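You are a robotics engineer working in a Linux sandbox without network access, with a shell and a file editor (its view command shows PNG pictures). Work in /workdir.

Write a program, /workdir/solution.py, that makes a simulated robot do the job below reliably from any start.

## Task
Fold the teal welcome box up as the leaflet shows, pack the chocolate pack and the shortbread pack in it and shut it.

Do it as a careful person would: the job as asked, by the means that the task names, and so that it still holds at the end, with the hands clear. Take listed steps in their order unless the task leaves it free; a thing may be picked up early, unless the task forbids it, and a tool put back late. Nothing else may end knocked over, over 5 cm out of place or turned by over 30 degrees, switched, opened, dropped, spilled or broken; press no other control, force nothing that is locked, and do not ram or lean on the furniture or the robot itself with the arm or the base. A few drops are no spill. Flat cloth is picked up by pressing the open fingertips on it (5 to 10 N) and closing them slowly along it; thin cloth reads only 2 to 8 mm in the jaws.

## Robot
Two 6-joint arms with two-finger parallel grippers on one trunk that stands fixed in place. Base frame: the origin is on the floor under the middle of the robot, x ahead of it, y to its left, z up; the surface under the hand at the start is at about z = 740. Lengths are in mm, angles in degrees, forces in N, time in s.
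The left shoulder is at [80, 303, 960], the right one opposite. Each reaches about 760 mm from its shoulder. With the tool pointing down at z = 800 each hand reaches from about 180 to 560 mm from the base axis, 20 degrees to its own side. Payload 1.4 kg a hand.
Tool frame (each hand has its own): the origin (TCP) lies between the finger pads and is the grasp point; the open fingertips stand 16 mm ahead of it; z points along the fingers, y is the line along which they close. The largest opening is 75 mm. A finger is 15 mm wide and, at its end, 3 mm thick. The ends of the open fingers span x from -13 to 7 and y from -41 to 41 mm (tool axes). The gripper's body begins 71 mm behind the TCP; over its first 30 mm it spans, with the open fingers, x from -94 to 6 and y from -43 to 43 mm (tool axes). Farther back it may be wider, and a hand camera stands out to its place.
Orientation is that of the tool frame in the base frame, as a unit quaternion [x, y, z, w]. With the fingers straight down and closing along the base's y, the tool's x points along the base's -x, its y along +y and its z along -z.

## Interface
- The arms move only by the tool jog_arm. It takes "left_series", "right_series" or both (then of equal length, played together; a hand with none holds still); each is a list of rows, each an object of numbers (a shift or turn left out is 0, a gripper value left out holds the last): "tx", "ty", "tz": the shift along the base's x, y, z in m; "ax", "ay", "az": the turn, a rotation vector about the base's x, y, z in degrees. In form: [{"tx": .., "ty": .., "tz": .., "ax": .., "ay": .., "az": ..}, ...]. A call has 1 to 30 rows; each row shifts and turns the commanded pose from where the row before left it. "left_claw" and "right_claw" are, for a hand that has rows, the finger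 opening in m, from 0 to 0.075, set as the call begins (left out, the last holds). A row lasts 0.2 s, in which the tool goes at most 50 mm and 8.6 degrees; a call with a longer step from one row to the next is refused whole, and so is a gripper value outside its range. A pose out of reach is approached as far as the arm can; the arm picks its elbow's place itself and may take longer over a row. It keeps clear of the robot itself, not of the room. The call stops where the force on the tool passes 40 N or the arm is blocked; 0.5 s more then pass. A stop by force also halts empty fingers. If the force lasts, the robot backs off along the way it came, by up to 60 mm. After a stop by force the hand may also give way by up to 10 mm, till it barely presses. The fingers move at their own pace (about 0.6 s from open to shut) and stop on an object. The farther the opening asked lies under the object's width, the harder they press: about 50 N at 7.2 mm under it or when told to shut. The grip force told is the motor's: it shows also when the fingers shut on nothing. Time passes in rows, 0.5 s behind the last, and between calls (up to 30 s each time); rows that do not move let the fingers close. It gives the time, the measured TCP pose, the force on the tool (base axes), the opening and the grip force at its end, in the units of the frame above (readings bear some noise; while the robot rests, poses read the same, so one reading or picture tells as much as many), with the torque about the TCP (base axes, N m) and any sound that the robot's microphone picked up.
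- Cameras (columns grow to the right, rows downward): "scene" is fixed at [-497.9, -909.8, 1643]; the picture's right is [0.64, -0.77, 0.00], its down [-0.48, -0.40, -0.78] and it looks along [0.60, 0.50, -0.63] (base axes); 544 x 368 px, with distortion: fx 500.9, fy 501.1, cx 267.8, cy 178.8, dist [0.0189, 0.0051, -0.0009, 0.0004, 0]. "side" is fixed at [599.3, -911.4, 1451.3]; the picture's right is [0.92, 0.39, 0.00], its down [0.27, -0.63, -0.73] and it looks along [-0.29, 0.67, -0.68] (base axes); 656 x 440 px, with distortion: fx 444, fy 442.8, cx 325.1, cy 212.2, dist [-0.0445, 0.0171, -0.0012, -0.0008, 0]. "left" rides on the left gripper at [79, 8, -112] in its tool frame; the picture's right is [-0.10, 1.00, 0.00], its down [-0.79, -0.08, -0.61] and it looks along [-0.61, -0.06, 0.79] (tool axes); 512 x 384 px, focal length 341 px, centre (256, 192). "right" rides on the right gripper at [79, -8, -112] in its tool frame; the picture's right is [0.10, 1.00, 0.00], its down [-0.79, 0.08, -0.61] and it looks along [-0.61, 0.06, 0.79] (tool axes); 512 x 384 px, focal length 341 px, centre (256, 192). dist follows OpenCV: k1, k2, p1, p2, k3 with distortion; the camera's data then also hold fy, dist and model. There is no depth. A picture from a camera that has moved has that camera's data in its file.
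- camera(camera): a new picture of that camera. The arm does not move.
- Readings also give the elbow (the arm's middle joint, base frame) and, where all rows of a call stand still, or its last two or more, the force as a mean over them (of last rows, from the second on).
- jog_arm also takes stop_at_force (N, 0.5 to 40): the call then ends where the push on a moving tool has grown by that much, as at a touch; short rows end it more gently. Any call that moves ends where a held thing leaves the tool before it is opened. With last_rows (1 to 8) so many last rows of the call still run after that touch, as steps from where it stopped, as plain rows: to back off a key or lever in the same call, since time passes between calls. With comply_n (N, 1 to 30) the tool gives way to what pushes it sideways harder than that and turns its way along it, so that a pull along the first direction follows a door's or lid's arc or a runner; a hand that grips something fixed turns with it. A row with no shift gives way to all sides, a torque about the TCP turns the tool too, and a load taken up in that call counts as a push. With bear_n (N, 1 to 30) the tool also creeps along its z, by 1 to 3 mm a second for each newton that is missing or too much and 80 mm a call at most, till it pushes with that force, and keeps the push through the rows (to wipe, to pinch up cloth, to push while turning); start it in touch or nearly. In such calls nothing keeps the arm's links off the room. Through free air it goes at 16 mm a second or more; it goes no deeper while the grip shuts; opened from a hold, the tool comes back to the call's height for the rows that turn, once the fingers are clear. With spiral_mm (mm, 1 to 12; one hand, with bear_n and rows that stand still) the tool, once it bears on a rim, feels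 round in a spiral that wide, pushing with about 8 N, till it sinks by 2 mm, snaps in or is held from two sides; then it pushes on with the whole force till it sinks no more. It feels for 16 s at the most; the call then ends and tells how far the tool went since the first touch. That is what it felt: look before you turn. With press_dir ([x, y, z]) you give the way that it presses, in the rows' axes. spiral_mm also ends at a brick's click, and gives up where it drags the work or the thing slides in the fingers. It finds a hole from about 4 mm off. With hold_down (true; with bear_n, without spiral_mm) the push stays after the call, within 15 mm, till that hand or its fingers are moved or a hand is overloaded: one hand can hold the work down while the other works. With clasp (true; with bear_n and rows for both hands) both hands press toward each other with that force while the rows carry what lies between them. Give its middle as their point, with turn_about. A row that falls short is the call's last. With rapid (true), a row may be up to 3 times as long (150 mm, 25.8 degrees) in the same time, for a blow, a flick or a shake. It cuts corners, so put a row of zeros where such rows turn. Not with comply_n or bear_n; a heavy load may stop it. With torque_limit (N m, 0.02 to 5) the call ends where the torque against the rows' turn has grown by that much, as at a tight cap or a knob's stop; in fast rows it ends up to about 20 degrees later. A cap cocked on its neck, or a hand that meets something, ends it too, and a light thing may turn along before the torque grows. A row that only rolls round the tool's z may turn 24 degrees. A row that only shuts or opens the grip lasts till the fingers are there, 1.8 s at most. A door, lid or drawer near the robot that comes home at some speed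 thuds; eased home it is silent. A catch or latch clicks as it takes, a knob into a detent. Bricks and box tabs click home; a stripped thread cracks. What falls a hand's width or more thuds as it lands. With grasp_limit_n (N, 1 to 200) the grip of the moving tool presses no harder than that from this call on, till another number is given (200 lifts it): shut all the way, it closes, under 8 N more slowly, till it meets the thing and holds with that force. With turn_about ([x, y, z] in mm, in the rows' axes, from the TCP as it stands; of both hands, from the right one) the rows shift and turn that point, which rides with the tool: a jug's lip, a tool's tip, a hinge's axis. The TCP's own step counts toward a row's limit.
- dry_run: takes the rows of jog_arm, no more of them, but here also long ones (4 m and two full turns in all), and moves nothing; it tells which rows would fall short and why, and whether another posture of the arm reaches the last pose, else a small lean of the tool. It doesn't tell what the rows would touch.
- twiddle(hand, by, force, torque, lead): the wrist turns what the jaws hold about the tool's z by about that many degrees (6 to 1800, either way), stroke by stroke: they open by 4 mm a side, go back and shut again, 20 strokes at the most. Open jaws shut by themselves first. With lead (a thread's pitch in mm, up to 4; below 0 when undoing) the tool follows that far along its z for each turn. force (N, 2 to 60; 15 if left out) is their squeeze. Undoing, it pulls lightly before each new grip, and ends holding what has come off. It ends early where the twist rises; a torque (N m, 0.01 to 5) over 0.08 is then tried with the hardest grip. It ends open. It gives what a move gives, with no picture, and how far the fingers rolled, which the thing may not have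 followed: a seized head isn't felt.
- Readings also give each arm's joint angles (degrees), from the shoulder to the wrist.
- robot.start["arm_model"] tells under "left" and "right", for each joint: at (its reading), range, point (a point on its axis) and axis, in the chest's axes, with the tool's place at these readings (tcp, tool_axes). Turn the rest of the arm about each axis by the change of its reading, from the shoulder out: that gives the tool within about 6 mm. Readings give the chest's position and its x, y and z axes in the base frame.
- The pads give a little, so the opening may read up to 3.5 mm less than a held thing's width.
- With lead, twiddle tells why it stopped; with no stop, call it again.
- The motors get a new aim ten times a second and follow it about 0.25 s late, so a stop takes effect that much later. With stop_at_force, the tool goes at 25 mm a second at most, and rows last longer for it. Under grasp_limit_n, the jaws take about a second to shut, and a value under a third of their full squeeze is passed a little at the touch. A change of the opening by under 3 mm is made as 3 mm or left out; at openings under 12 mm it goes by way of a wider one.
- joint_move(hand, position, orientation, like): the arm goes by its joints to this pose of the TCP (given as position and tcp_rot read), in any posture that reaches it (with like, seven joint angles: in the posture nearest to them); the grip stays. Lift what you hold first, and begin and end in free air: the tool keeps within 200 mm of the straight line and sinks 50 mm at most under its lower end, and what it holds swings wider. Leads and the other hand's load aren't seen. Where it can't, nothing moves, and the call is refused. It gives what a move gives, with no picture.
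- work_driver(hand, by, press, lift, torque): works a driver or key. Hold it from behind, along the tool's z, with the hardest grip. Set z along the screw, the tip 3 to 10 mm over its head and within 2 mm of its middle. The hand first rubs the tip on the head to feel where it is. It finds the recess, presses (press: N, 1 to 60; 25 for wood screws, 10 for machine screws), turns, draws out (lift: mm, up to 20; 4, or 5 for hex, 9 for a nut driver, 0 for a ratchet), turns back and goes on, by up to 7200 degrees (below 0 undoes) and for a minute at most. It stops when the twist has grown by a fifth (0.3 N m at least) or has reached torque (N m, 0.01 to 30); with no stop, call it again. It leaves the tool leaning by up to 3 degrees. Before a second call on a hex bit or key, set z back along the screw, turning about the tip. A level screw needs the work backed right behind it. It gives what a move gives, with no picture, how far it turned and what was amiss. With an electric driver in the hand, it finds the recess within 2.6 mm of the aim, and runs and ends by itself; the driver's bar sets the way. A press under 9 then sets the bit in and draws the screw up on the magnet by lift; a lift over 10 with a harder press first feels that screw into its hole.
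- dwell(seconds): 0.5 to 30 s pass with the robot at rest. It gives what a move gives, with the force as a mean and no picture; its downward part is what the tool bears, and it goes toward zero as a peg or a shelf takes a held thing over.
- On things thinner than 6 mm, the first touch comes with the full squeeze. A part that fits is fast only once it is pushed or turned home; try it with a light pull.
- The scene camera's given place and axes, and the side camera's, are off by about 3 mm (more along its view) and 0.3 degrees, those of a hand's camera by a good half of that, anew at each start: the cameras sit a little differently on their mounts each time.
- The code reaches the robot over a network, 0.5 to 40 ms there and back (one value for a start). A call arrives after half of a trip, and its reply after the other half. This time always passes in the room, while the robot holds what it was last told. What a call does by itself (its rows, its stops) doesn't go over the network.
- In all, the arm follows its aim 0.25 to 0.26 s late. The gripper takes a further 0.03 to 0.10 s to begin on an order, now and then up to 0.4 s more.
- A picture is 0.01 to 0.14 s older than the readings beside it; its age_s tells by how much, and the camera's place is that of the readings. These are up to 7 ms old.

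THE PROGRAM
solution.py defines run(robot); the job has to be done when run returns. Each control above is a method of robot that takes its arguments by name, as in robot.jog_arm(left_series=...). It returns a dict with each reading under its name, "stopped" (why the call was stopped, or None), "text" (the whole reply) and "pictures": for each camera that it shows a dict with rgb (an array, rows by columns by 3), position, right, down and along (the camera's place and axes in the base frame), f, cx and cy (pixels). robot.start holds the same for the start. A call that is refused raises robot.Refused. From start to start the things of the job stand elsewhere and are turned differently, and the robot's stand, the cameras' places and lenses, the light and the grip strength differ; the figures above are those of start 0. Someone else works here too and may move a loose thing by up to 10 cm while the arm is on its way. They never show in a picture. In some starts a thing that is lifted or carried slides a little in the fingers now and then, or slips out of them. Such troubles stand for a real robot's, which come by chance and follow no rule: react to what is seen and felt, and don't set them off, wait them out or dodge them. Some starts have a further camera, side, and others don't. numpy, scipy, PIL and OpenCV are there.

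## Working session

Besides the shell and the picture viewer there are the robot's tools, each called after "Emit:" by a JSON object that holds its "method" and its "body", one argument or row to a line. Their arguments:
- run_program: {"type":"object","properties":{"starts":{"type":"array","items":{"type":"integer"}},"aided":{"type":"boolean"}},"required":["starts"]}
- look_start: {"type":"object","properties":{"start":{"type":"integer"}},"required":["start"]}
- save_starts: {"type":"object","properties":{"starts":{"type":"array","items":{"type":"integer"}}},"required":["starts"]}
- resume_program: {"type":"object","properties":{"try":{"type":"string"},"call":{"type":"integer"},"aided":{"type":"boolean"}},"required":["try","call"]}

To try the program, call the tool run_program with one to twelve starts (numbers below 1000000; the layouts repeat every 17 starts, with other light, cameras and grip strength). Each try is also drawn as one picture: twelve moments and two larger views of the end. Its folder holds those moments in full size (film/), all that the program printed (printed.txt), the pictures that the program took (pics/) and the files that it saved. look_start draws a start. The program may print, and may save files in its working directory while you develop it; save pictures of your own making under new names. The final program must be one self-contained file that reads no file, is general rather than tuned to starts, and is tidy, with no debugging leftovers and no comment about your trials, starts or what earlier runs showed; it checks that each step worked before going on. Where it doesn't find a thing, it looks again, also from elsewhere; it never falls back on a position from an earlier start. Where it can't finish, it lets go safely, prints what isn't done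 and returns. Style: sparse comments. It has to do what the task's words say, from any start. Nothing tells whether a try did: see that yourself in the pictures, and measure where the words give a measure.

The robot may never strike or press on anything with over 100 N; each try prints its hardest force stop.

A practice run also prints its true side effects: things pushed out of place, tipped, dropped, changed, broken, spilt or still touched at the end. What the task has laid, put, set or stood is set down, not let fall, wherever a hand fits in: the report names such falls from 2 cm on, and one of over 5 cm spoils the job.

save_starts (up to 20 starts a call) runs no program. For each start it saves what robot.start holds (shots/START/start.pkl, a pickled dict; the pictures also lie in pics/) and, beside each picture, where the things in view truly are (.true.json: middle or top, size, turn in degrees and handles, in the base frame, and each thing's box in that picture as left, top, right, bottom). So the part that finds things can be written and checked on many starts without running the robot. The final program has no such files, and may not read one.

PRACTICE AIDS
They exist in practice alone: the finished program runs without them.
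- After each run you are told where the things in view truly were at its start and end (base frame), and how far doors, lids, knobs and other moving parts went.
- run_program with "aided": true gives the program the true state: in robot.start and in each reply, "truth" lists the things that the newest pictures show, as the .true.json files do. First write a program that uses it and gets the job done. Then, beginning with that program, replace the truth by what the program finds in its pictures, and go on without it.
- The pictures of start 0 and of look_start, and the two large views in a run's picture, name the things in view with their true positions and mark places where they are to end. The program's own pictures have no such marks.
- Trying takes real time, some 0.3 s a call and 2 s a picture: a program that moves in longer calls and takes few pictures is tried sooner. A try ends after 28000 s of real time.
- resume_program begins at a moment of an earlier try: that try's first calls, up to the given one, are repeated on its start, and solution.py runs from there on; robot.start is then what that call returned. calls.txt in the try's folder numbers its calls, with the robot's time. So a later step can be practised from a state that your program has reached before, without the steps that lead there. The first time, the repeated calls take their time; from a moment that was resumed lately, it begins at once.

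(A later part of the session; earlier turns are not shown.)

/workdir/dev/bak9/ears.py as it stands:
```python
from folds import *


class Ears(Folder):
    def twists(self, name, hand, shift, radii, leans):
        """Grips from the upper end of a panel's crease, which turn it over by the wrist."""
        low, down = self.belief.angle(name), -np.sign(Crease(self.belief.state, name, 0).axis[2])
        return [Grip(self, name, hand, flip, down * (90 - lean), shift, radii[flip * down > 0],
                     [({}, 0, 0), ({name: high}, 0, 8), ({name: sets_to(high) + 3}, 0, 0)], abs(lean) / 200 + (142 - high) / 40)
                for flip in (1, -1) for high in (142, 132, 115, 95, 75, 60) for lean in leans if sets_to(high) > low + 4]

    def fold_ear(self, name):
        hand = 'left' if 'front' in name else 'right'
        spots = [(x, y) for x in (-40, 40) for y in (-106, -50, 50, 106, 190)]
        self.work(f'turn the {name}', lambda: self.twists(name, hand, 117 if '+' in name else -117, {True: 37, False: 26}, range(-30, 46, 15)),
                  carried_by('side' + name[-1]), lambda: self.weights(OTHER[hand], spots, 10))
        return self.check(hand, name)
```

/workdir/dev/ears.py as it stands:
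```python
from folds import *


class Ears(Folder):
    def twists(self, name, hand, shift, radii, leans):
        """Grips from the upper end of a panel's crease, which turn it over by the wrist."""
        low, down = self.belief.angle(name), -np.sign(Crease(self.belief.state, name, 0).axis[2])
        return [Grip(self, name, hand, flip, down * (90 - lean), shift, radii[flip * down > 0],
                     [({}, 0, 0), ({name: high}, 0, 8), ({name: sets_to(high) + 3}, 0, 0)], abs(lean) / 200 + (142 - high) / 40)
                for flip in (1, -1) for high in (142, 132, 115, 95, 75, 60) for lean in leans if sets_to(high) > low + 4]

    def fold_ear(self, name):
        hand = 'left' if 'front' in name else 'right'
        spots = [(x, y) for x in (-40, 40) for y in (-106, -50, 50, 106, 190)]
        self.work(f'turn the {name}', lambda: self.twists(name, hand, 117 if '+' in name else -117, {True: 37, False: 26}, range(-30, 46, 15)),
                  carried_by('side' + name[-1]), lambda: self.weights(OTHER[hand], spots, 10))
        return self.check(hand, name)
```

```bash
cd /workdir/dev; wc -l *.py; cat front.py
```

```text
    23 a1.py
    13 a10.py
    16 a11.py
    16 a12.py
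    24 a2.py
    28 a3.py
    26 a4.py
    24 a5.py
    17 a6.py
    25 a7.py
    12 a8.py
    10 a9.py
   301 arm.py
   125 box.py
    68 box0.py
    44 e1.py
    47 e2.py
    22 e3.py
    17 ears.py
    25 f1.py
   512 folds.py
   127 front.py
    43 geo.py
    72 harness.py
   189 job.py
    24 k0.py
    92 kin.py
    84 lid.py
    96 lift.py
   152 main.py
    45 mock.py
    14 o1.py
    12 o2.py
     7 o3.py
    16 off.py
    97 old_box.py
    98 old_ears6.py
   171 old_folds.py
   208 old_folds2.py
   361 old_folds3.py
   374 old_folds4.py
   309 old_folds5.py
   379 old_folds6.py
   125 old_front6.py
   307 old_see.py
   116 old_shut1.py
   178 packs.py
   112 plan.py
    81 pry.py
    49 rect.py
   398 see.py
     8 sheet.py
   105 shut.py
    28 t1.py
    17 t2.py
   124 table.py
    11 tr.py
    30 vt.py
    23 vt2.py
    29 x0.py
    39 x1.py
    14 x10.py
     9 x11.py
    10 x12.py
     8 x13.py
     8 x14.py
    16 x15.py
    11 x16.py
     7 x17.py
    17 x18.py
    28 x2.py
     5 x20.py
     5 x21.py
     3 x22.py
    43 x3.py
    47 x4.py
    20 x5.py
    20 x6.py
    13 x7.py
    33 x8.py
    21 x9.py
    33 xb.py
     5 xx.py
  6521 total
from ears import *


class Roll(Crease):
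    """One fingertip pushes the inner wall over and down; then the other backs the front wall and the jaws close."""
    hand, flip, reach, wide, heel = 'left', -1, 36.0, 54.0, np.array([-80, 0, -72.0])

    def __init__(self, cell, lean, tilt):
        super().__init__(cell.belief.state, 'front', 55)
        self.tilt, self.options = tilt, (lean, tilt)
        self.R = frame(-UP - np.tan(lean * RAD) * self.axis, self.out)
        self.tip = np.array([lowest_corner(self.R, [0])[0], self.flip * self.wide / 2, 16])
        self.start = cell.belief.angle('front'), cell.belief.angle('top') + cell.belief.angle('inner')
        self.cost = abs(lean - 32) / 20 + abs(tilt - 30) / 60

    def touch(self, front, bend, gap=0.0):
        reach = np.interp(front, (40, 90), (24, self.reach))
        return (self.origin + 49.2 * self.along(front) + 6.7 * self.along(front + np.clip(bend - 8, 0, 90)) +
                reach * self.along(front + bend) - (HALF + gap) * self.along(front + bend + 90))

    def pose(self, front, bend, gap=0.0):
        R = rot(-self.axis * self.tilt * np.clip((125 - bend) / 65, 0, 1) * RAD) @ self.R
        return self.touch(front, bend, gap) - R @ self.tip, R

    def clamp(self, width, inside, height=18.0):
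        """The inner fingertip so far inside the front wall's crease."""
        return self.origin - inside * self.out + height * UP - self.R @ [self.tip[0], self.flip * width / 2, 16], self.R

    def outline(self, shared=False):
        return [(*self.pose(*self.start, 30), self.wide, 0 * UP), (*self.clamp(12, 10), 12, -3 * UP)] + [
            (*self.pose(90, bend), self.wide, -12 * UP) for bend in (60, 95, 140)]


class Press:
    """Both open fingertips pressing on top of the front wall, over its tabs."""

    def __init__(self, cell, hand, flip, lean):
        self.hand, self.width, self.push, self.options = hand, 60, -22 * UP, (hand, flip, lean)
        self.R = frame(-UP + np.tan(lean * RAD) * cell.way(0, 1), flip * cell.way(1, 0))
        self.tip = lowest_corner(self.R, [0]) if abs(lean) > 5 else np.array([0, 0, 16.0])
        self.p = cell.spot(0, -78.1, 52.2) - self.R @ self.tip
        self.cost = give(cell, hand, (self.p, self.R), self.push) / 300

    def outline(self):
        return [(self.p, self.R, self.width, self.push), (self.p + 60 * UP, self.R, self.width, 0 * UP)]


class Front(Ears):
    def bend(self):
        """How far the inner wall is turned against the front wall."""
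        return self.belief.angle('top') + self.belief.angle('inner')

    def raise_front(self):
        """Carry the front wall up by the inner wall's edge, and then bend it well over at its top."""
        hand = self.work('raise the front', lambda: [
            Scoop(self, 'top', self.bend(), 'left', flip, lean, 0,
                  [({'top': low, 'inner': 0}, 0, 0), ({'top': 77}, 0, 0), ({'front': 90, 'top': 12}, 3, 7), ({'front': 50, 'top': 52}, 0, 0),
                   ({'front': 26, 'top': high}, -2, 8), ({'front': 40, 'top': 62, 'inner': 5}, 0, 0)], abs(lean) / 200 + (low - high) / 60, 4)
            for flip in (1, -1) for low in (65, 72) for high in (109, 116, 122) for lean in range(-45, 46, 15)],
            FRONT, lambda: self.weights('right', [(x, y) for x in (-30, 0, 30) for y in (-25, 0, 20)], 16))
        return self.check(hand, 'front')

    def seat_front(self):
        """Press the rolled wall down till its tabs click into their slots."""
        press, _ = self.plan('press the front wall home', lambda: [
            Press(self, hand, flip, lean) for hand in SIGN for flip in (1, -1) for lean in (-20, -10, 0, 10, 20)], NAMES)
        hand = press.hand
        self.travel(hand, press.p + 30 * UP, press.R, press.width)
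        self.land(hand, press.p, press.R, press.tip)
        for force in (5, 10, 15, 20, 24):
            self.follow({hand: [(press.p, press.R, -force * UP)]}, point=press.tip)
            self.note(f'press {force}', hand, self.arms[hand].force, self.heard)
            if self.locked() and force > 12:
                break
        self.wait(4)
        self.unhold(press)
        self.locate(hand)

    def locked(self):
        return self.heard.count('click') > 1

    def roll_front(self):
        roll, hold = self.plan('roll the inner wall in', lambda: [
            Roll(self, lean, tilt) for lean in (28, 32) for tilt in (28, 35)],
            NAMES, lambda: self.weights('right', [(x, y) for x in (-40, 0, 40) for y in (50, 106, 160)], 14))
        hand, (front, bend), arm = roll.hand, roll.start, self.arms[roll.hand]
        self.travel(hand, *roll.pose(front, bend, 30), roll.wide)
        self.go(hand, *roll.pose(front, bend, 4), 10)
        for a in (0, 0.25, 0.5, 0.75):
            self.follow({hand: [roll.pose(front + (90 - front) * t, bend + (80 - bend) * t) for t in np.linspace(a, a + 0.25, 4)]})
            p, R = arm.pose()
            self.note('over', None, self.in_box(p + R @ roll.tip))
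        force = 2.0
        for bend in (92, 104, 116, 128, 140):
            way = roll.along(bend + 180)
            for _ in range(7):
                self.follow({hand: [(*roll.pose(90, bend), force * way)]}, point=roll.tip)
                p, R = arm.pose()
                short = (roll.touch(90, bend) - p - R @ roll.tip) @ way
                self.note(f'roll {bend}', None, self.in_box(p + R @ roll.tip), f'f {force:.1f} short {short:.0f}', self.heard)
                force = np.clip(force + np.clip(short / 5, -3, 2.5), 0, 18)
                if short < 5:
                    break
        inside = (roll.origin - p - R @ roll.tip) @ roll.out
        for width in (47, 40, 33, 27, 21, 15, 10):
            inside = min(inside - 0.5, width - HALF)
            with suppress(Slip):
                self.follow({hand: [(*roll.clamp(width, inside), -3 * UP)]}, {hand: width})
            self.note(f'clamp {width}', hand, arm.grip, self.heard)
        save(self, 'clamp')
        for force in (6, 12, 18, 22, 26, 30):
            with suppress(Slip):
                self.follow({hand: [(*roll.clamp(10, inside, arm.pose()[0][2] - TABLE - 16), -force * UP)] * 2}, point=roll.heel)
                self.wait(3)
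            p, R = arm.pose()
            self.note(f'down {force}', hand, arm.grip, arm.force, self.in_box(p + R @ roll.heel), np.degrees(rotvec(R @ roll.R.T)), self.heard)
            if self.locked():
                break
        self.follow({hand: [roll.clamp(10, inside, arm.pose()[0][2] - TABLE - 16)] * 2})
        self.grip(hand, arm.width + 30)
        self.note('open', hand, arm.grip, self.heard)
        self.go(hand, *roll.clamp(10, 8.5, 125), 12)
        self.unhold(hold)
        self.note('off', hand)
        for name in FRONT + ['side+', 'side-', 'front ear+', 'front ear-']:
            self.belief.expect(name, 90, 4)
        self.check(hand, 'front', 4)
```

```bash
cd /workdir/dev; cat folds.py
```

```text
from job import *

# ---------------------------------------------------------------- moves

LENGTH = {'side': 49.2, 'front': 49.2, 'inner': 48.1, 'top': 54.8, 'flap': 40.8, 'wing': 40.8, 'front ear': 60.7, 'back ear': 56.7}
PLACES = {'side': (0, -35, 35), 'inner': (0, -15, 15), 'top': (0, -15, 15), 'flap': (0, -40, 40), 'wing': (222, 205, 240)}

FRONT = ['front', 'top', 'inner']


def kind(name):
    return name.strip('+-')


def carried_by(name):
    return [n for n, moved in zip(NAMES, MOVED_BY[:, CREASES.index(name)]) if moved]


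def sets_to(angle):
    """Where a crease comes to rest after it has been held at an angle."""
    return max(0.65 * (angle - 11), 0)


def lowest_corner(R, ys):
    corners = np.array([(x, y, 16.0) for x in (-5, 6) for y in ys])
    return corners[(corners @ R[2]).argmin()]


def give(cell, hand, pose, push):
    """How far the arm yields to a push."""
    q = ik(hand, *pose)[0]
    return np.linalg.norm(jacobian(hand, q)[:3] @ cell.arms[hand].strain(q, push / 10)) * 10


def wrapped(angle, period=2 * np.pi):
    return (angle + period / 2) % period - period / 2


class Hold:
    """Shut fingers pressing on a point; given a path of points, they take what they press on along it."""

    def __init__(self, cell, force, hand, path, turn, lean, spin):
        self.hand, self.push, self.options = hand, -force * UP, (hand, turn, lean, spin)
        ahead = bearing(hand, np.mean(path, 0))
        self.R = leaning(ahead + turn, lean, ahead + spin)
        self.tip = lowest_corner(self.R, (-3, 3))
        self.path = np.array(path) - self.R @ self.tip
        self.p = self.path[0]
        self.cost = give(cell, hand, (self.p, self.R), self.push) / 300

    def outline(self):
        return [(p, self.R, 0, self.push) for p in self.path[::4]] + [(self.p + 60 * UP, self.R, 0, 0 * UP)]

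    def stance(self):
        return [(self.p, self.R)]


class Crease:
    """A panel's crease in the room, at one place along it."""

    def __init__(self, state, name, shift):
        parent, at, axis, _ = PANELS[name]
        R, t = panel_frame(state, parent)
        self.length = LENGTH.get(kind(name))
        self.origin = R @ [*np.add(at, np.abs(axis) * shift), 0] + t
        self.axis, self.normal = R @ [*axis, 0], R[:, 2]
        self.out = np.cross(self.normal, self.axis)

    def along(self, angle):
        return self.out * np.cos(angle * RAD) + self.normal * np.sin(angle * RAD)


class Pinch(Crease):
    """One fingertip stands on the lying card behind a crease, while the other takes the panel's edge up and over."""
    push = -20 * UP

    def __init__(self, cell, name, rest, back, top, hand, flip, lean, shift):
        super().__init__(cell.belief.state, name, shift)
        self.hand, self.flip, self.rest, self.back, self.top = hand, flip, rest, back, top
        self.options = (hand, flip, lean, shift, top, round(back))
        self.reach = self.length * np.cos(rest * RAD)
        self.rise = self.length * np.sin(self.rest * RAD) + 25
        self.wide = 75 if rest > 50 else self.reach + back + 3
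        self.R = frame(-UP + np.tan(lean * RAD) * self.axis, -flip * self.out)
        self.corner, self.hug = lowest_corner(self.R, [0])[0], self.push - 5 * self.out
        self.foot = self.origin - back * self.out + HALF * UP
        self.cost = (abs(shift - PLACES[kind(name)][0]) / 1000 + abs(lean) / 200 - top / 60 +
                     give(cell, hand, self.pose(top, 50), self.push) / 350)

    def tip(self, width, outer=False):
        return np.array([self.corner, self.flip * (-width / 2 if outer else width / 2 + 3), 16])

    def tips(self, arm):
        p, R = arm.pose()
        return np.array([self.tip(arm.width, outer) for outer in (False, True)]) @ R.T + p

    def step_to(self, arm):
        self.foot = self.foot + self.out * ((self.tips(arm)[0] - self.foot) @ self.out)

    def pose(self, roll, width, height=0.0):
        R = rot(self.axis * roll * RAD) @ self.R
        return self.foot + height * UP - R @ self.tip(width), R

    def edgewise(self, roll, width, gap, height):
        """The outer fingertip on the table at the panel's edge."""
        R = rot(self.axis * roll * RAD) @ self.R
        return self.origin + (self.reach + gap) * self.out + (height - HALF) * UP - R @ self.tip(width, True), R

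    def holding(self, angle):
        """The roll and the opening at which the outer finger holds the panel at an angle."""
        roll = np.clip(angle - 80, 0, self.top)
        tilt = (angle - roll) * RAD
        if tilt < np.pi / 2:
            return roll, self.back * np.cos(roll * RAD) + self.length * np.cos(tilt) - 3
        return roll, (self.back * np.sin(angle * RAD) + HALF * (1 + np.cos(angle * RAD))) / np.sin(tilt) - 3

    def outline(self):
        return [(*self.pose(roll, width, height), width, self.push * (height == 0))
                for roll, width, height in ((0, self.wide, self.rise), (-3, self.wide, 0), (self.top, self.wide, 0),
                                            (self.top, self.wide - 15 if self.rest < 50 else 12, 0))]


class Grip:
    """A panel held by its faces and taken through shapes of the box. A stage is a shape (degrees by crease, or a place),
    a lift in N that leads the hand on the way there, and the seconds for which the shape is held."""
    opening, thickness, squeeze = 30, 3.0, 0

    def __init__(self, cell, name, hand, flip, lean, shift, radius, stages, cost, held=None):
        self.name, self.hand, self.stages, self.cost, self.options = name, hand, stages, cost, (hand, flip, lean, shift, stages[1][0])
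        if name == 'front':
            self.opening, self.thickness, self.squeeze = 36, 9.7, 3
        at, axis = (np.array([*part, 0.0]) for part in PANELS[name][1:3])
        out = np.cross(UP, axis)
        self.R = frame(-out * np.cos(lean * RAD) + axis * np.sin(lean * RAD), flip * UP)
        self.tip = np.array([6.0 if self.R[:, 0] @ out < 0 else -5.0, 0, 16])
        self.p = at + np.abs(axis) * shift + radius * out + (self.thickness / 2 - HALF) * UP - self.R @ self.tip
        self.states, self.held = [cell.belief.state], held or len(stages)
        for shape, _, _ in stages:
            self.states.append(shaped(self.states[-1], shape))
        del self.states[0]

    def pose(self, state, back=0.0):
        R, t = panel_frame(state, self.name)
        return R @ (self.p - back * self.R[:, 2]) + t, R @ self.R

    def steps(self, k, degrees=6.0):
        a, b = self.states[k - 1:k + 1]
        far = np.linalg.norm(self.pose(a)[0] - self.pose(b)[0]) / 2.5
        return np.linspace(a, b, int(max(np.abs(b - a)[2:].max() / RAD, far) / degrees) + 2)[1:]

    def approach(self):
        return [self.pose(self.states[0], back) for back in (45, 0)]

    def outline(self, shared=False):
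        states = [state for k in range(1, self.held if shared else len(self.states)) for state in self.steps(k, 36)]
        return [(*pose, self.opening, 0 * UP) for pose in self.approach()] + [(*self.pose(state), 3, 0 * UP) for state in states] + [
            (*self.pose(self.states[-1], 45), 30, 0 * UP)] * (not shared or self.held == len(self.states))


class Prop(Grip):
    """A grip on the finished front wall that keeps the tray down: by a push near the wall, and by the wall's lean beyond it."""

    def __init__(self, cell, flip, lean, shift):
        super().__init__(cell, 'front', 'left', flip, lean, shift, 24, [({}, 0, 0)] * 2, abs(lean) / 200 + abs(shift) / 500)
        self.bearing = (*self.pose(shaped(self.states[0], {'front': 94})), -8 * UP)

    def stance(self):
        return [self.pose(self.states[0])]


class Scoop(Grip, Crease):
    """A grip on a panel that lies low: one finger goes behind its edge, and it rights itself between the closing fingers."""
    opening = 66

    def __init__(self, cell, name, rest, hand, flip, lean, shift, stages, cost, held=None):
        Crease.__init__(self, shaped(cell.belief.state, stages[0][0]), name, shift)
        self.rest, self.low = rest, stages[0][0][name]
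        room = self.edge(rest)[2] - TABLE - 3 * self.along(self.low + 90)[2] - 1
        self.depth = min(room / max(self.along(self.low)[2], 0.1), 0.42 * self.length, 18)
        self.gap = np.clip(room - self.depth, 8, 15)
        super().__init__(cell, name, hand, flip, lean, shift, self.length - self.depth, stages, cost, held)

    def edge(self, angle):
        return self.origin + self.along(angle) * self.length - self.along(angle + 90) * HALF

    def behind(self, angle, width, depth, gap=0.0):
        R = self.pose(self.states[0])[1]
        return self.edge(angle) - depth * self.along(self.low) + (width / 2 - gap) * self.along(self.low + 90) - R @ self.tip, R

    def approach(self):
        return [self.behind(self.rest, self.opening, depth, self.gap) for depth in (-25, -4, self.depth + 1)]


# ---------------------------------------------------------------- folding


class Folder(Cell):
    def wait(self, seconds):
        self.take(self.robot.dwell(seconds=seconds))

    def presses(self, hand, paths, force, leans=(20, 40)):
        return self.choose([Hold(self, force, hand, path, turn, lean, spin) for path in paths
                            for turn in (-60, -30, 0, 30, 60) for lean in leans for spin in (90, 180, 270)], ())

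    def weights(self, hand, spots, force):
        """Ways to hold the card down at one of these spots."""
        return self.presses(hand, [[self.spot(x, y, 2 * HALF)] for x, y in spots], force)

    def match(self, moves, skip, holds=None, room=20):
        """The best move, the hold of the other hand that goes with it, and how well they fit."""
        moves = self.choose(moves(), skip)[:14]
        if not moves or holds is None:
            return (moves[0], None, moves[0].fit) if moves else (None, None, 0.0)
        holds, best, merit = holds(), (None, None, 0.0), -np.inf
        for move in moves:
            space = self.beside(move)
            for hold in holds:
                if min(move.fit, hold.fit) - move.cost - hold.cost > merit:
                    fit = min(move.fit, hold.fit, *((space.gaps(space.arm.solve(*pose)[0], 0)[1] - room) / 25 for pose in hold.stance()))
                    if fit > 0 and fit - move.cost - hold.cost > merit:
                        best, merit = (move, hold, fit), fit - move.cost - hold.cost
        return best

    def plan(self, purpose, moves, skip, holds=None, room=20):
        """Choose a move and set the other hand to its hold, or out of the way. The box is moved where nothing fits."""
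        move, hold, fit = self.match(moves, skip, holds, room)
        if move is None:
            here, fits = self.belief.place.copy(), []
            places = self.places(here)[1:25]
            for place in places:
                self.belief.place[:] = place
                fits.append(self.match(moves, skip, holds, room)[2])
                if fits[-1] > 0.3:
                    break
            self.belief.place[:] = here
            self.note('arranged', None, np.round(fits, 2))
            if any(fits):
                self.shift(places[np.argmax(fits)])
                move, hold, fit = self.match(moves, skip, holds, room)
        if move is None:
            raise Trouble(f'no hand can {purpose}')
        self.note(purpose, None, move.options, hold and hold.options, round(fit, 2))
        self.park(move.hand if hold else OTHER[move.hand])
        if hold:
            self.hold(hold)
        return move, hold

    def places(self, wish):
        """Places to which the box can be slid, those nearest to the wish first."""
        here = self.belief.place
        local = box_cloud(np.zeros(3), self.belief.angles)[::3]
        things = cKDTree(np.vstack([self.fixtures] + [surface(pack.corners(), 6) for pack in self.loose().values()]))

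        def gap(place):
            return min(things.query(local @ rz(place[2]).T + [*place[:2], 0], distance_upper_bound=30)[0].min(), 30)
        steps = [np.array([x, y, turn]) for x in range(-60, 61, 20) for y in range(-60, 61, 30) for turn in range(-30, 31, 10)]
        places, least = [], min(gap(here) - 6, 6)
        for step in sorted(steps, key=lambda step: np.linalg.norm(step / [20, 30, 10])):
            way = np.r_[wish[:2] - here[:2], wrapped(wish[2] - here[2])] + step * [1, 1, RAD]
            base = OUTLINES[0] @ rz((here + way)[2]).T
            if (here + way)[0] + base[:, 0].min() > self.rim[0] - 5 and gap(here + way) > 12 and all(gap(here + way * t) > least for t in (0.2, 0.4, 0.6, 0.8)):
                places.append(here + way)
                if len(places) == 25:
                    break
        return places

    def loose(self):
        """The packs that are not in the box."""
        return {name: pack for name, pack in self.packs.items() if np.abs(self.in_box(pack.centre)[:2]).max() > 80}

    def bring(self, x, y, yaw):
        """Slide the box as near to a place as there is room."""
        for _ in range(4):
            places = self.places(np.array([x, y, yaw * RAD]))
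            if not places:
                raise Trouble('there is no room for the box')
            if (np.abs(places[0] - self.belief.place) < [9, 18, 5 * RAD]).all() or not self.shift(places[0]):
                return

    def shift(self, place):
        """Slide the box toward a place, by a wall that stands or else under both hands; tell whether there was a way."""
        walls = ['front'] if self.belief.angle('inner') > 70 else [name for name in ('side+', 'side-') if self.belief.angle(name) > 65]
        way = place - self.belief.place
        return any(self.tow(walls, self.belief.place + share * way) if walls else self.drag(self.belief.place + share * way) for share in (1, 0.5, 0.25))

    def tow(self, walls, place):
        def grips():
            return [Grip(self, name, hand, flip, lean, shift, 25, [({}, 0, 0), ({'place': place}, 0, 0)], abs(lean) / 200 + abs(shift) / 300)
                    for name in walls for hand in SIGN for flip in (1, -1) for lean in range(-45, 46, 15) for shift in (-30, 0, 30)]
        if not self.choose(grips(), NAMES):
            return False
        self.locate(self.work('move the box', grips, NAMES))
        return True

    def drag(self, place):
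        """The fingertips press far apart, and that one harder which has the longer way."""
        places = np.linspace(self.belief.place, place, 9)
        paths = {y: np.array([rz(at[2]) @ [0, y, 0] + [*at[:2], TABLE + 2 * HALF] for at in places]) for y in (-160, -106, -50, 106, 200, 303)}
        ways = {y: np.linalg.norm(path[-1] - path[0]) + 1 for y, path in paths.items()}
        holds = {hand: [] for hand in SIGN}
        for y, path in paths.items():
            hand = 'left' if y < 0 else 'right'
            for hold in self.presses(hand, [path], 5 + 6 * ways[y] / max(ways.values()), (10, 25, 40))[:5]:
                hold.cost -= abs(y) / 400
                holds[hand].append(hold)
        for pair in sorted(((a, b) for a in holds['left'] for b in holds['right']), key=lambda pair: sum(hold.cost - hold.fit for hold in pair)):
            postures = [[self.arms[hold.hand].solve(p, hold.R)[0] for p in hold.path[::4]] for hold in pair]
            if all(self.space('left', (), [(b, 0)]).gaps(a, 0)[1] > 25 for a, b in zip(*postures)):
                self.note('drag', None, [(hold.options, self.in_box(hold.p)[1].round(), round(hold.push[2]), round(hold.fit, 2)) for hold in pair])
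                self.park('right')
                self.slide(pair)
                self.belief.place[:] = place
                self.belief.loosen(6, 3)
                self.park('right')
                self.locate('left')
                return True
        return False

    def slide(self, holds):
        """Press on something and take it along the holds' paths."""
        for hold in holds:
            self.hold(hold)
        starts = [self.arms[hold.hand].pose()[0] for hold in holds]
        ways = [hold.path[-1] - hold.p for hold in holds]
        forces = {hold.hand: hold.push - 0.35 * hold.push[2] * way / (np.linalg.norm(way) + 5) for hold, way in zip(holds, ways)}
        steps = np.linspace(0, 8, int(np.abs(ways).max() / 10) + 3)
        self.follow({hold.hand: [(np.array([np.interp(t, range(9), part) for part in hold.path.T]), hold.R) for t in steps] for hold in holds}, force=forces)
        extra = np.zeros((len(holds), 3))
        for _ in range(4):
            short = (np.add(starts, ways) - [self.arms[hold.hand].pose()[0] for hold in holds]) * [1, 1, 0]
            self.note(' short', None, *short[:, :2])
            if np.abs(short).max() < 4:
                break
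            extra += np.clip(short, -20, 20)
            self.follow({hold.hand: [(hold.path[-1] + more, hold.R)] * 2 for hold, more in zip(holds, extra)}, force=forces)
        for hold in holds:
            hold.p = np.r_[self.arms[hold.hand].pose()[0][:2], hold.p[2]]
        self.follow({hold.hand: [(hold.p, hold.R, hold.push)] * 2 for hold in holds})
        for hold in holds:
            self.unhold(hold)

    def hold(self, hold):
        hand = self.holder = hold.hand
        if isinstance(hold, Prop):
            if not self.seize(hold):
                self.release(hold, hold.states[0])
                raise Trouble(f'the {hold.name} was missed')
            return self.follow({hand: [hold.bearing]}, rest=2)
        self.travel(hand, hold.p + 30 * UP, hold.R, 0)
        self.go(hand, hold.p - UP, hold.R, 8)
        self.follow({hand: [(hold.p - UP, hold.R, share * hold.push) for share in (0.25, 0.5, 0.75, 1)]}, point=hold.tip)

    def unhold(self, hold):
        if isinstance(hold, Prop):
            self.follow({hold.hand: hold.stance() * 2})
            return self.release(hold, hold.states[0])
        self.follow({hold.hand: [(hold.p, hold.R, share * hold.push) for share in (0.6, 0.3, 0)] +
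                     [(hold.p + height * UP, hold.R) for height in (10, 25, 45, 60)]}, point=hold.tip)

    def pinch_for(self, name, rest, back, tops):
        def pinches():
            options = [Pinch(self, name, rest, back, top, hand, flip, lean, shift) for hand in SIGN for flip in (1, -1)
                       for top in tops for lean in (-35, -25, -12, 12, 25, 35) for shift in PLACES[kind(name)]]
            return [pinch for pinch in options if (pinch.foot + (pinch.wide if rest < 50 else 0) * pinch.out)[0] > self.rim[0] + 4]
        return self.plan(f'bend the {name}', pinches, carried_by(name))[0]

    def stand(self, pinch, rolls, width, claw=None, share=1.0, rest=0):
        """Roll and open the hand about its standing fingertip."""
        self.follow({pinch.hand: [pinch.pose(roll, width, -1) for roll in rolls]}, claw and {pinch.hand: claw},
                    {pinch.hand: share * pinch.push}, rest, pinch.tip(width))

    def anchor(self, pinch):
        hand, width = pinch.hand, pinch.wide
        self.travel(hand, *pinch.outline()[0][:3])
        self.land(hand, *pinch.pose(2, width), pinch.tip(width), care=np.outer(pinch.out, pinch.out))
        self.stand(pinch, [2], width, share=0.5)
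        self.stand(pinch, [2], width)
        if self.arms[hand].force[2] < 19:
            pinch.push = pinch.push * min(21 / max(self.arms[hand].force[2], 1), 1.35)
            self.stand(pinch, [2], width)

    def leave(self, pinch, roll, width):
        hand, now = pinch.hand, self.arms[pinch.hand].width
        for w in np.linspace(now, width, int((width - now) / 14) + 2)[1:]:
            self.stand(pinch, [roll], w, w, 0.6)
        self.stand(pinch, [roll], width, share=0.25)
        self.follow({hand: [pinch.pose(roll * (1 - k / 8), width, 12 * k) for k in range(1, 7)]})

    def nip(self, pinch):
        """Stand the outer fingertip on the table at the panel's edge, and roll till the inner one bears and the jaws bite."""
        hand, arm, claw, roll = pinch.hand, self.arms[pinch.hand], pinch.wide, -5.0

        def bear(load=1.0):
            point = pinch.tip(claw, True) + min(arm.grip / 10, 1) * (pinch.tip(claw) - pinch.tip(claw, True))
            self.follow({hand: [pinch.edgewise(roll, claw, 2, -1)] * 2}, {hand: claw}, {hand: load * pinch.hug}, 0, point)
            self.note(f' bear {roll:.1f}', pinch)
            return pinch.tips(arm).mean(0) @ pinch.out
        self.travel(hand, *pinch.edgewise(roll, claw, 4, pinch.rise), claw)
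        self.land(hand, *pinch.edgewise(roll, claw, 4, 0), pinch.tip(claw, True), care=np.outer(pinch.out, pinch.out))
        before = [bear(load) for load in (0.4, 0.75, 1)][-1]
        while roll < 7 and claw > pinch.reach - 4 and arm.grip < 11:
            claw -= 3.1
            after = bear()
            if after > before and arm.grip < 11:
                roll, claw = roll + 0.8, claw + 3.1 * (arm.grip < 2)
                after = bear()
            before = after
        return claw, roll

    def pry(self, name, rest):
        """Pinch a lying panel between its edge and its crease, and roll it up till it keeps a bend."""
        pinch = self.pinch_for(name, max(rest, 0), 10, (24, 32, 40, 48))
        hand, arm = pinch.hand, self.arms[pinch.hand]
        claw, roll = self.nip(pinch)
        pinch.step_to(arm)
        for ahead in range(16, pinch.top + 1, 4):
            if arm.grip < 1:
                break
            self.follow({hand: [pinch.pose(step, arm.width, -1) for step in np.linspace(roll, ahead, int((ahead - roll) / 5) + 2)[1:]]},
                        force={hand: pinch.hug}, rest=0, point=pinch.tip(arm.width))
            roll = ahead
            self.note(f' roll {roll:.0f}', pinch)
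            if arm.grip < 3.5:
                claw -= 3.1
                self.grip(hand, claw, 1)
                self.note(' closed', pinch)
        self.wait(7 if arm.grip > 1 else 0.5)
        self.note(' held', pinch)
        pinch.step_to(arm)
        self.leave(pinch, roll, pinch.wide + 3)
        self.belief.expect(name, sets_to(pinch.rest + roll), 10)
        return self.check(hand, name)

    def seize(self, grip):
        hand, (first, *others) = grip.hand, grip.approach()
        self.travel(hand, *first, grip.opening)
        for pose in others:
            self.go(hand, *pose, 7)
        if isinstance(grip, Scoop):
            width = min(grip.depth * np.tan((grip.low - grip.rest) * RAD) + 18, 56) if grip.rest < grip.low else 30
            self.follow({hand: [grip.behind(grip.rest, width, grip.depth + 1, 3)]}, {hand: width})
            self.follow({hand: [grip.behind(a, 3, grip.depth + 2) for a in np.linspace(grip.rest, grip.low, 3)]}, {hand: 0}, rest=2)
        else:
            self.grip(hand, grip.squeeze, 2)
        self.note('shut', hand, self.arms[hand].grip)
        return 0.4 * grip.thickness < self.arms[hand].width < grip.thickness + 2.5

    def release(self, grip, state):
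        self.grip(grip.hand, self.arms[grip.hand].width + 28)
        self.go(grip.hand, *grip.pose(state, 45), 12)

    def work(self, purpose, grips, skip, holds=None):
        """Carry out the best of the grips, with the other hand in one of the holds."""
        grip, hold = self.plan(purpose, grips, skip, holds)
        hand, state = grip.hand, grip.states[0]
        for k, (shape, lift, seconds) in list(enumerate(grip.stages))[1:] if self.seize(grip) else ():
            if k == grip.held:
                self.unhold(hold)
                self.park(hold.hand)
                hold = None
            lead = next(iter(shape)) if lift else 'base'
            self.follow({hand: [(*grip.pose(state), lift * panel_frame(state, lead)[0][:, 2]) for state in grip.steps(k)]})
            state = grip.states[k]
            self.note(f'stage {k}', hand)
            if seconds:
                self.wait(seconds)
        self.release(grip, state)
        if hold:
            self.unhold(hold)
        if state is not grip.states[0]:
            self.belief.assume(state)
        return hand

    def turn_up(self, name):
        """Take a side by its faces and hold it over till the crease has set."""
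        rest = self.belief.angle(name)
        hand = self.work(f'take hold of the {name}', lambda: [
            Scoop(self, name, rest, hand, flip, lean, shift, [({name: low}, 0, 0), ({name: high}, 0, 9), ({name: sets_to(high) + 4}, 0, 0)],
                  0.03 * bool(shift) + abs(lean) / 200 + (low - high) / 60)
            for hand in SIGN for flip in (1, -1) for low in (65, 72, 80) for high in (110, 120, 130, 140)
            for lean in range(-45, 46, 15) for shift in PLACES[kind(name)]], carried_by(name))
        return self.check(hand, name)

    def press_over(self, name, goal, back):
        """Close the fingers on a standing panel till it lies over at an angle, and hold it there till the crease has set."""
        rest = self.belief.angle(name)
        pinch = self.pinch_for(name, rest, back, (24, 30, 36))
        self.anchor(pinch)
        arm, claw = self.arms[pinch.hand], pinch.wide
        for angle in np.r_[rest, np.linspace(90, goal + 8, 7)]:
            roll, width = pinch.holding(angle)
            claw = min(width, claw - 3.1)
            self.stand(pinch, [roll], claw)
            self.grip(pinch.hand, claw, 1)
            if angle > goal - 5:
                self.note(f' over {angle:.0f}', pinch)
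            if angle > goal - 15 and arm.grip > 3:
                break
        self.wait(10)
        self.leave(pinch, roll, 70)
        self.belief.expect(name, sets_to(goal), 10)
        return self.check(pinch.hand, name)

    def crease(self, name, goal, back):
        """The next step in working a panel up from the table and over toward the goal angle."""
        angle = self.belief.angle(name)
        if angle < 22:
            self.pry(name, angle)
        elif angle < 48:
            self.turn_up(name)
        else:
            self.press_over(name, goal, back)
```

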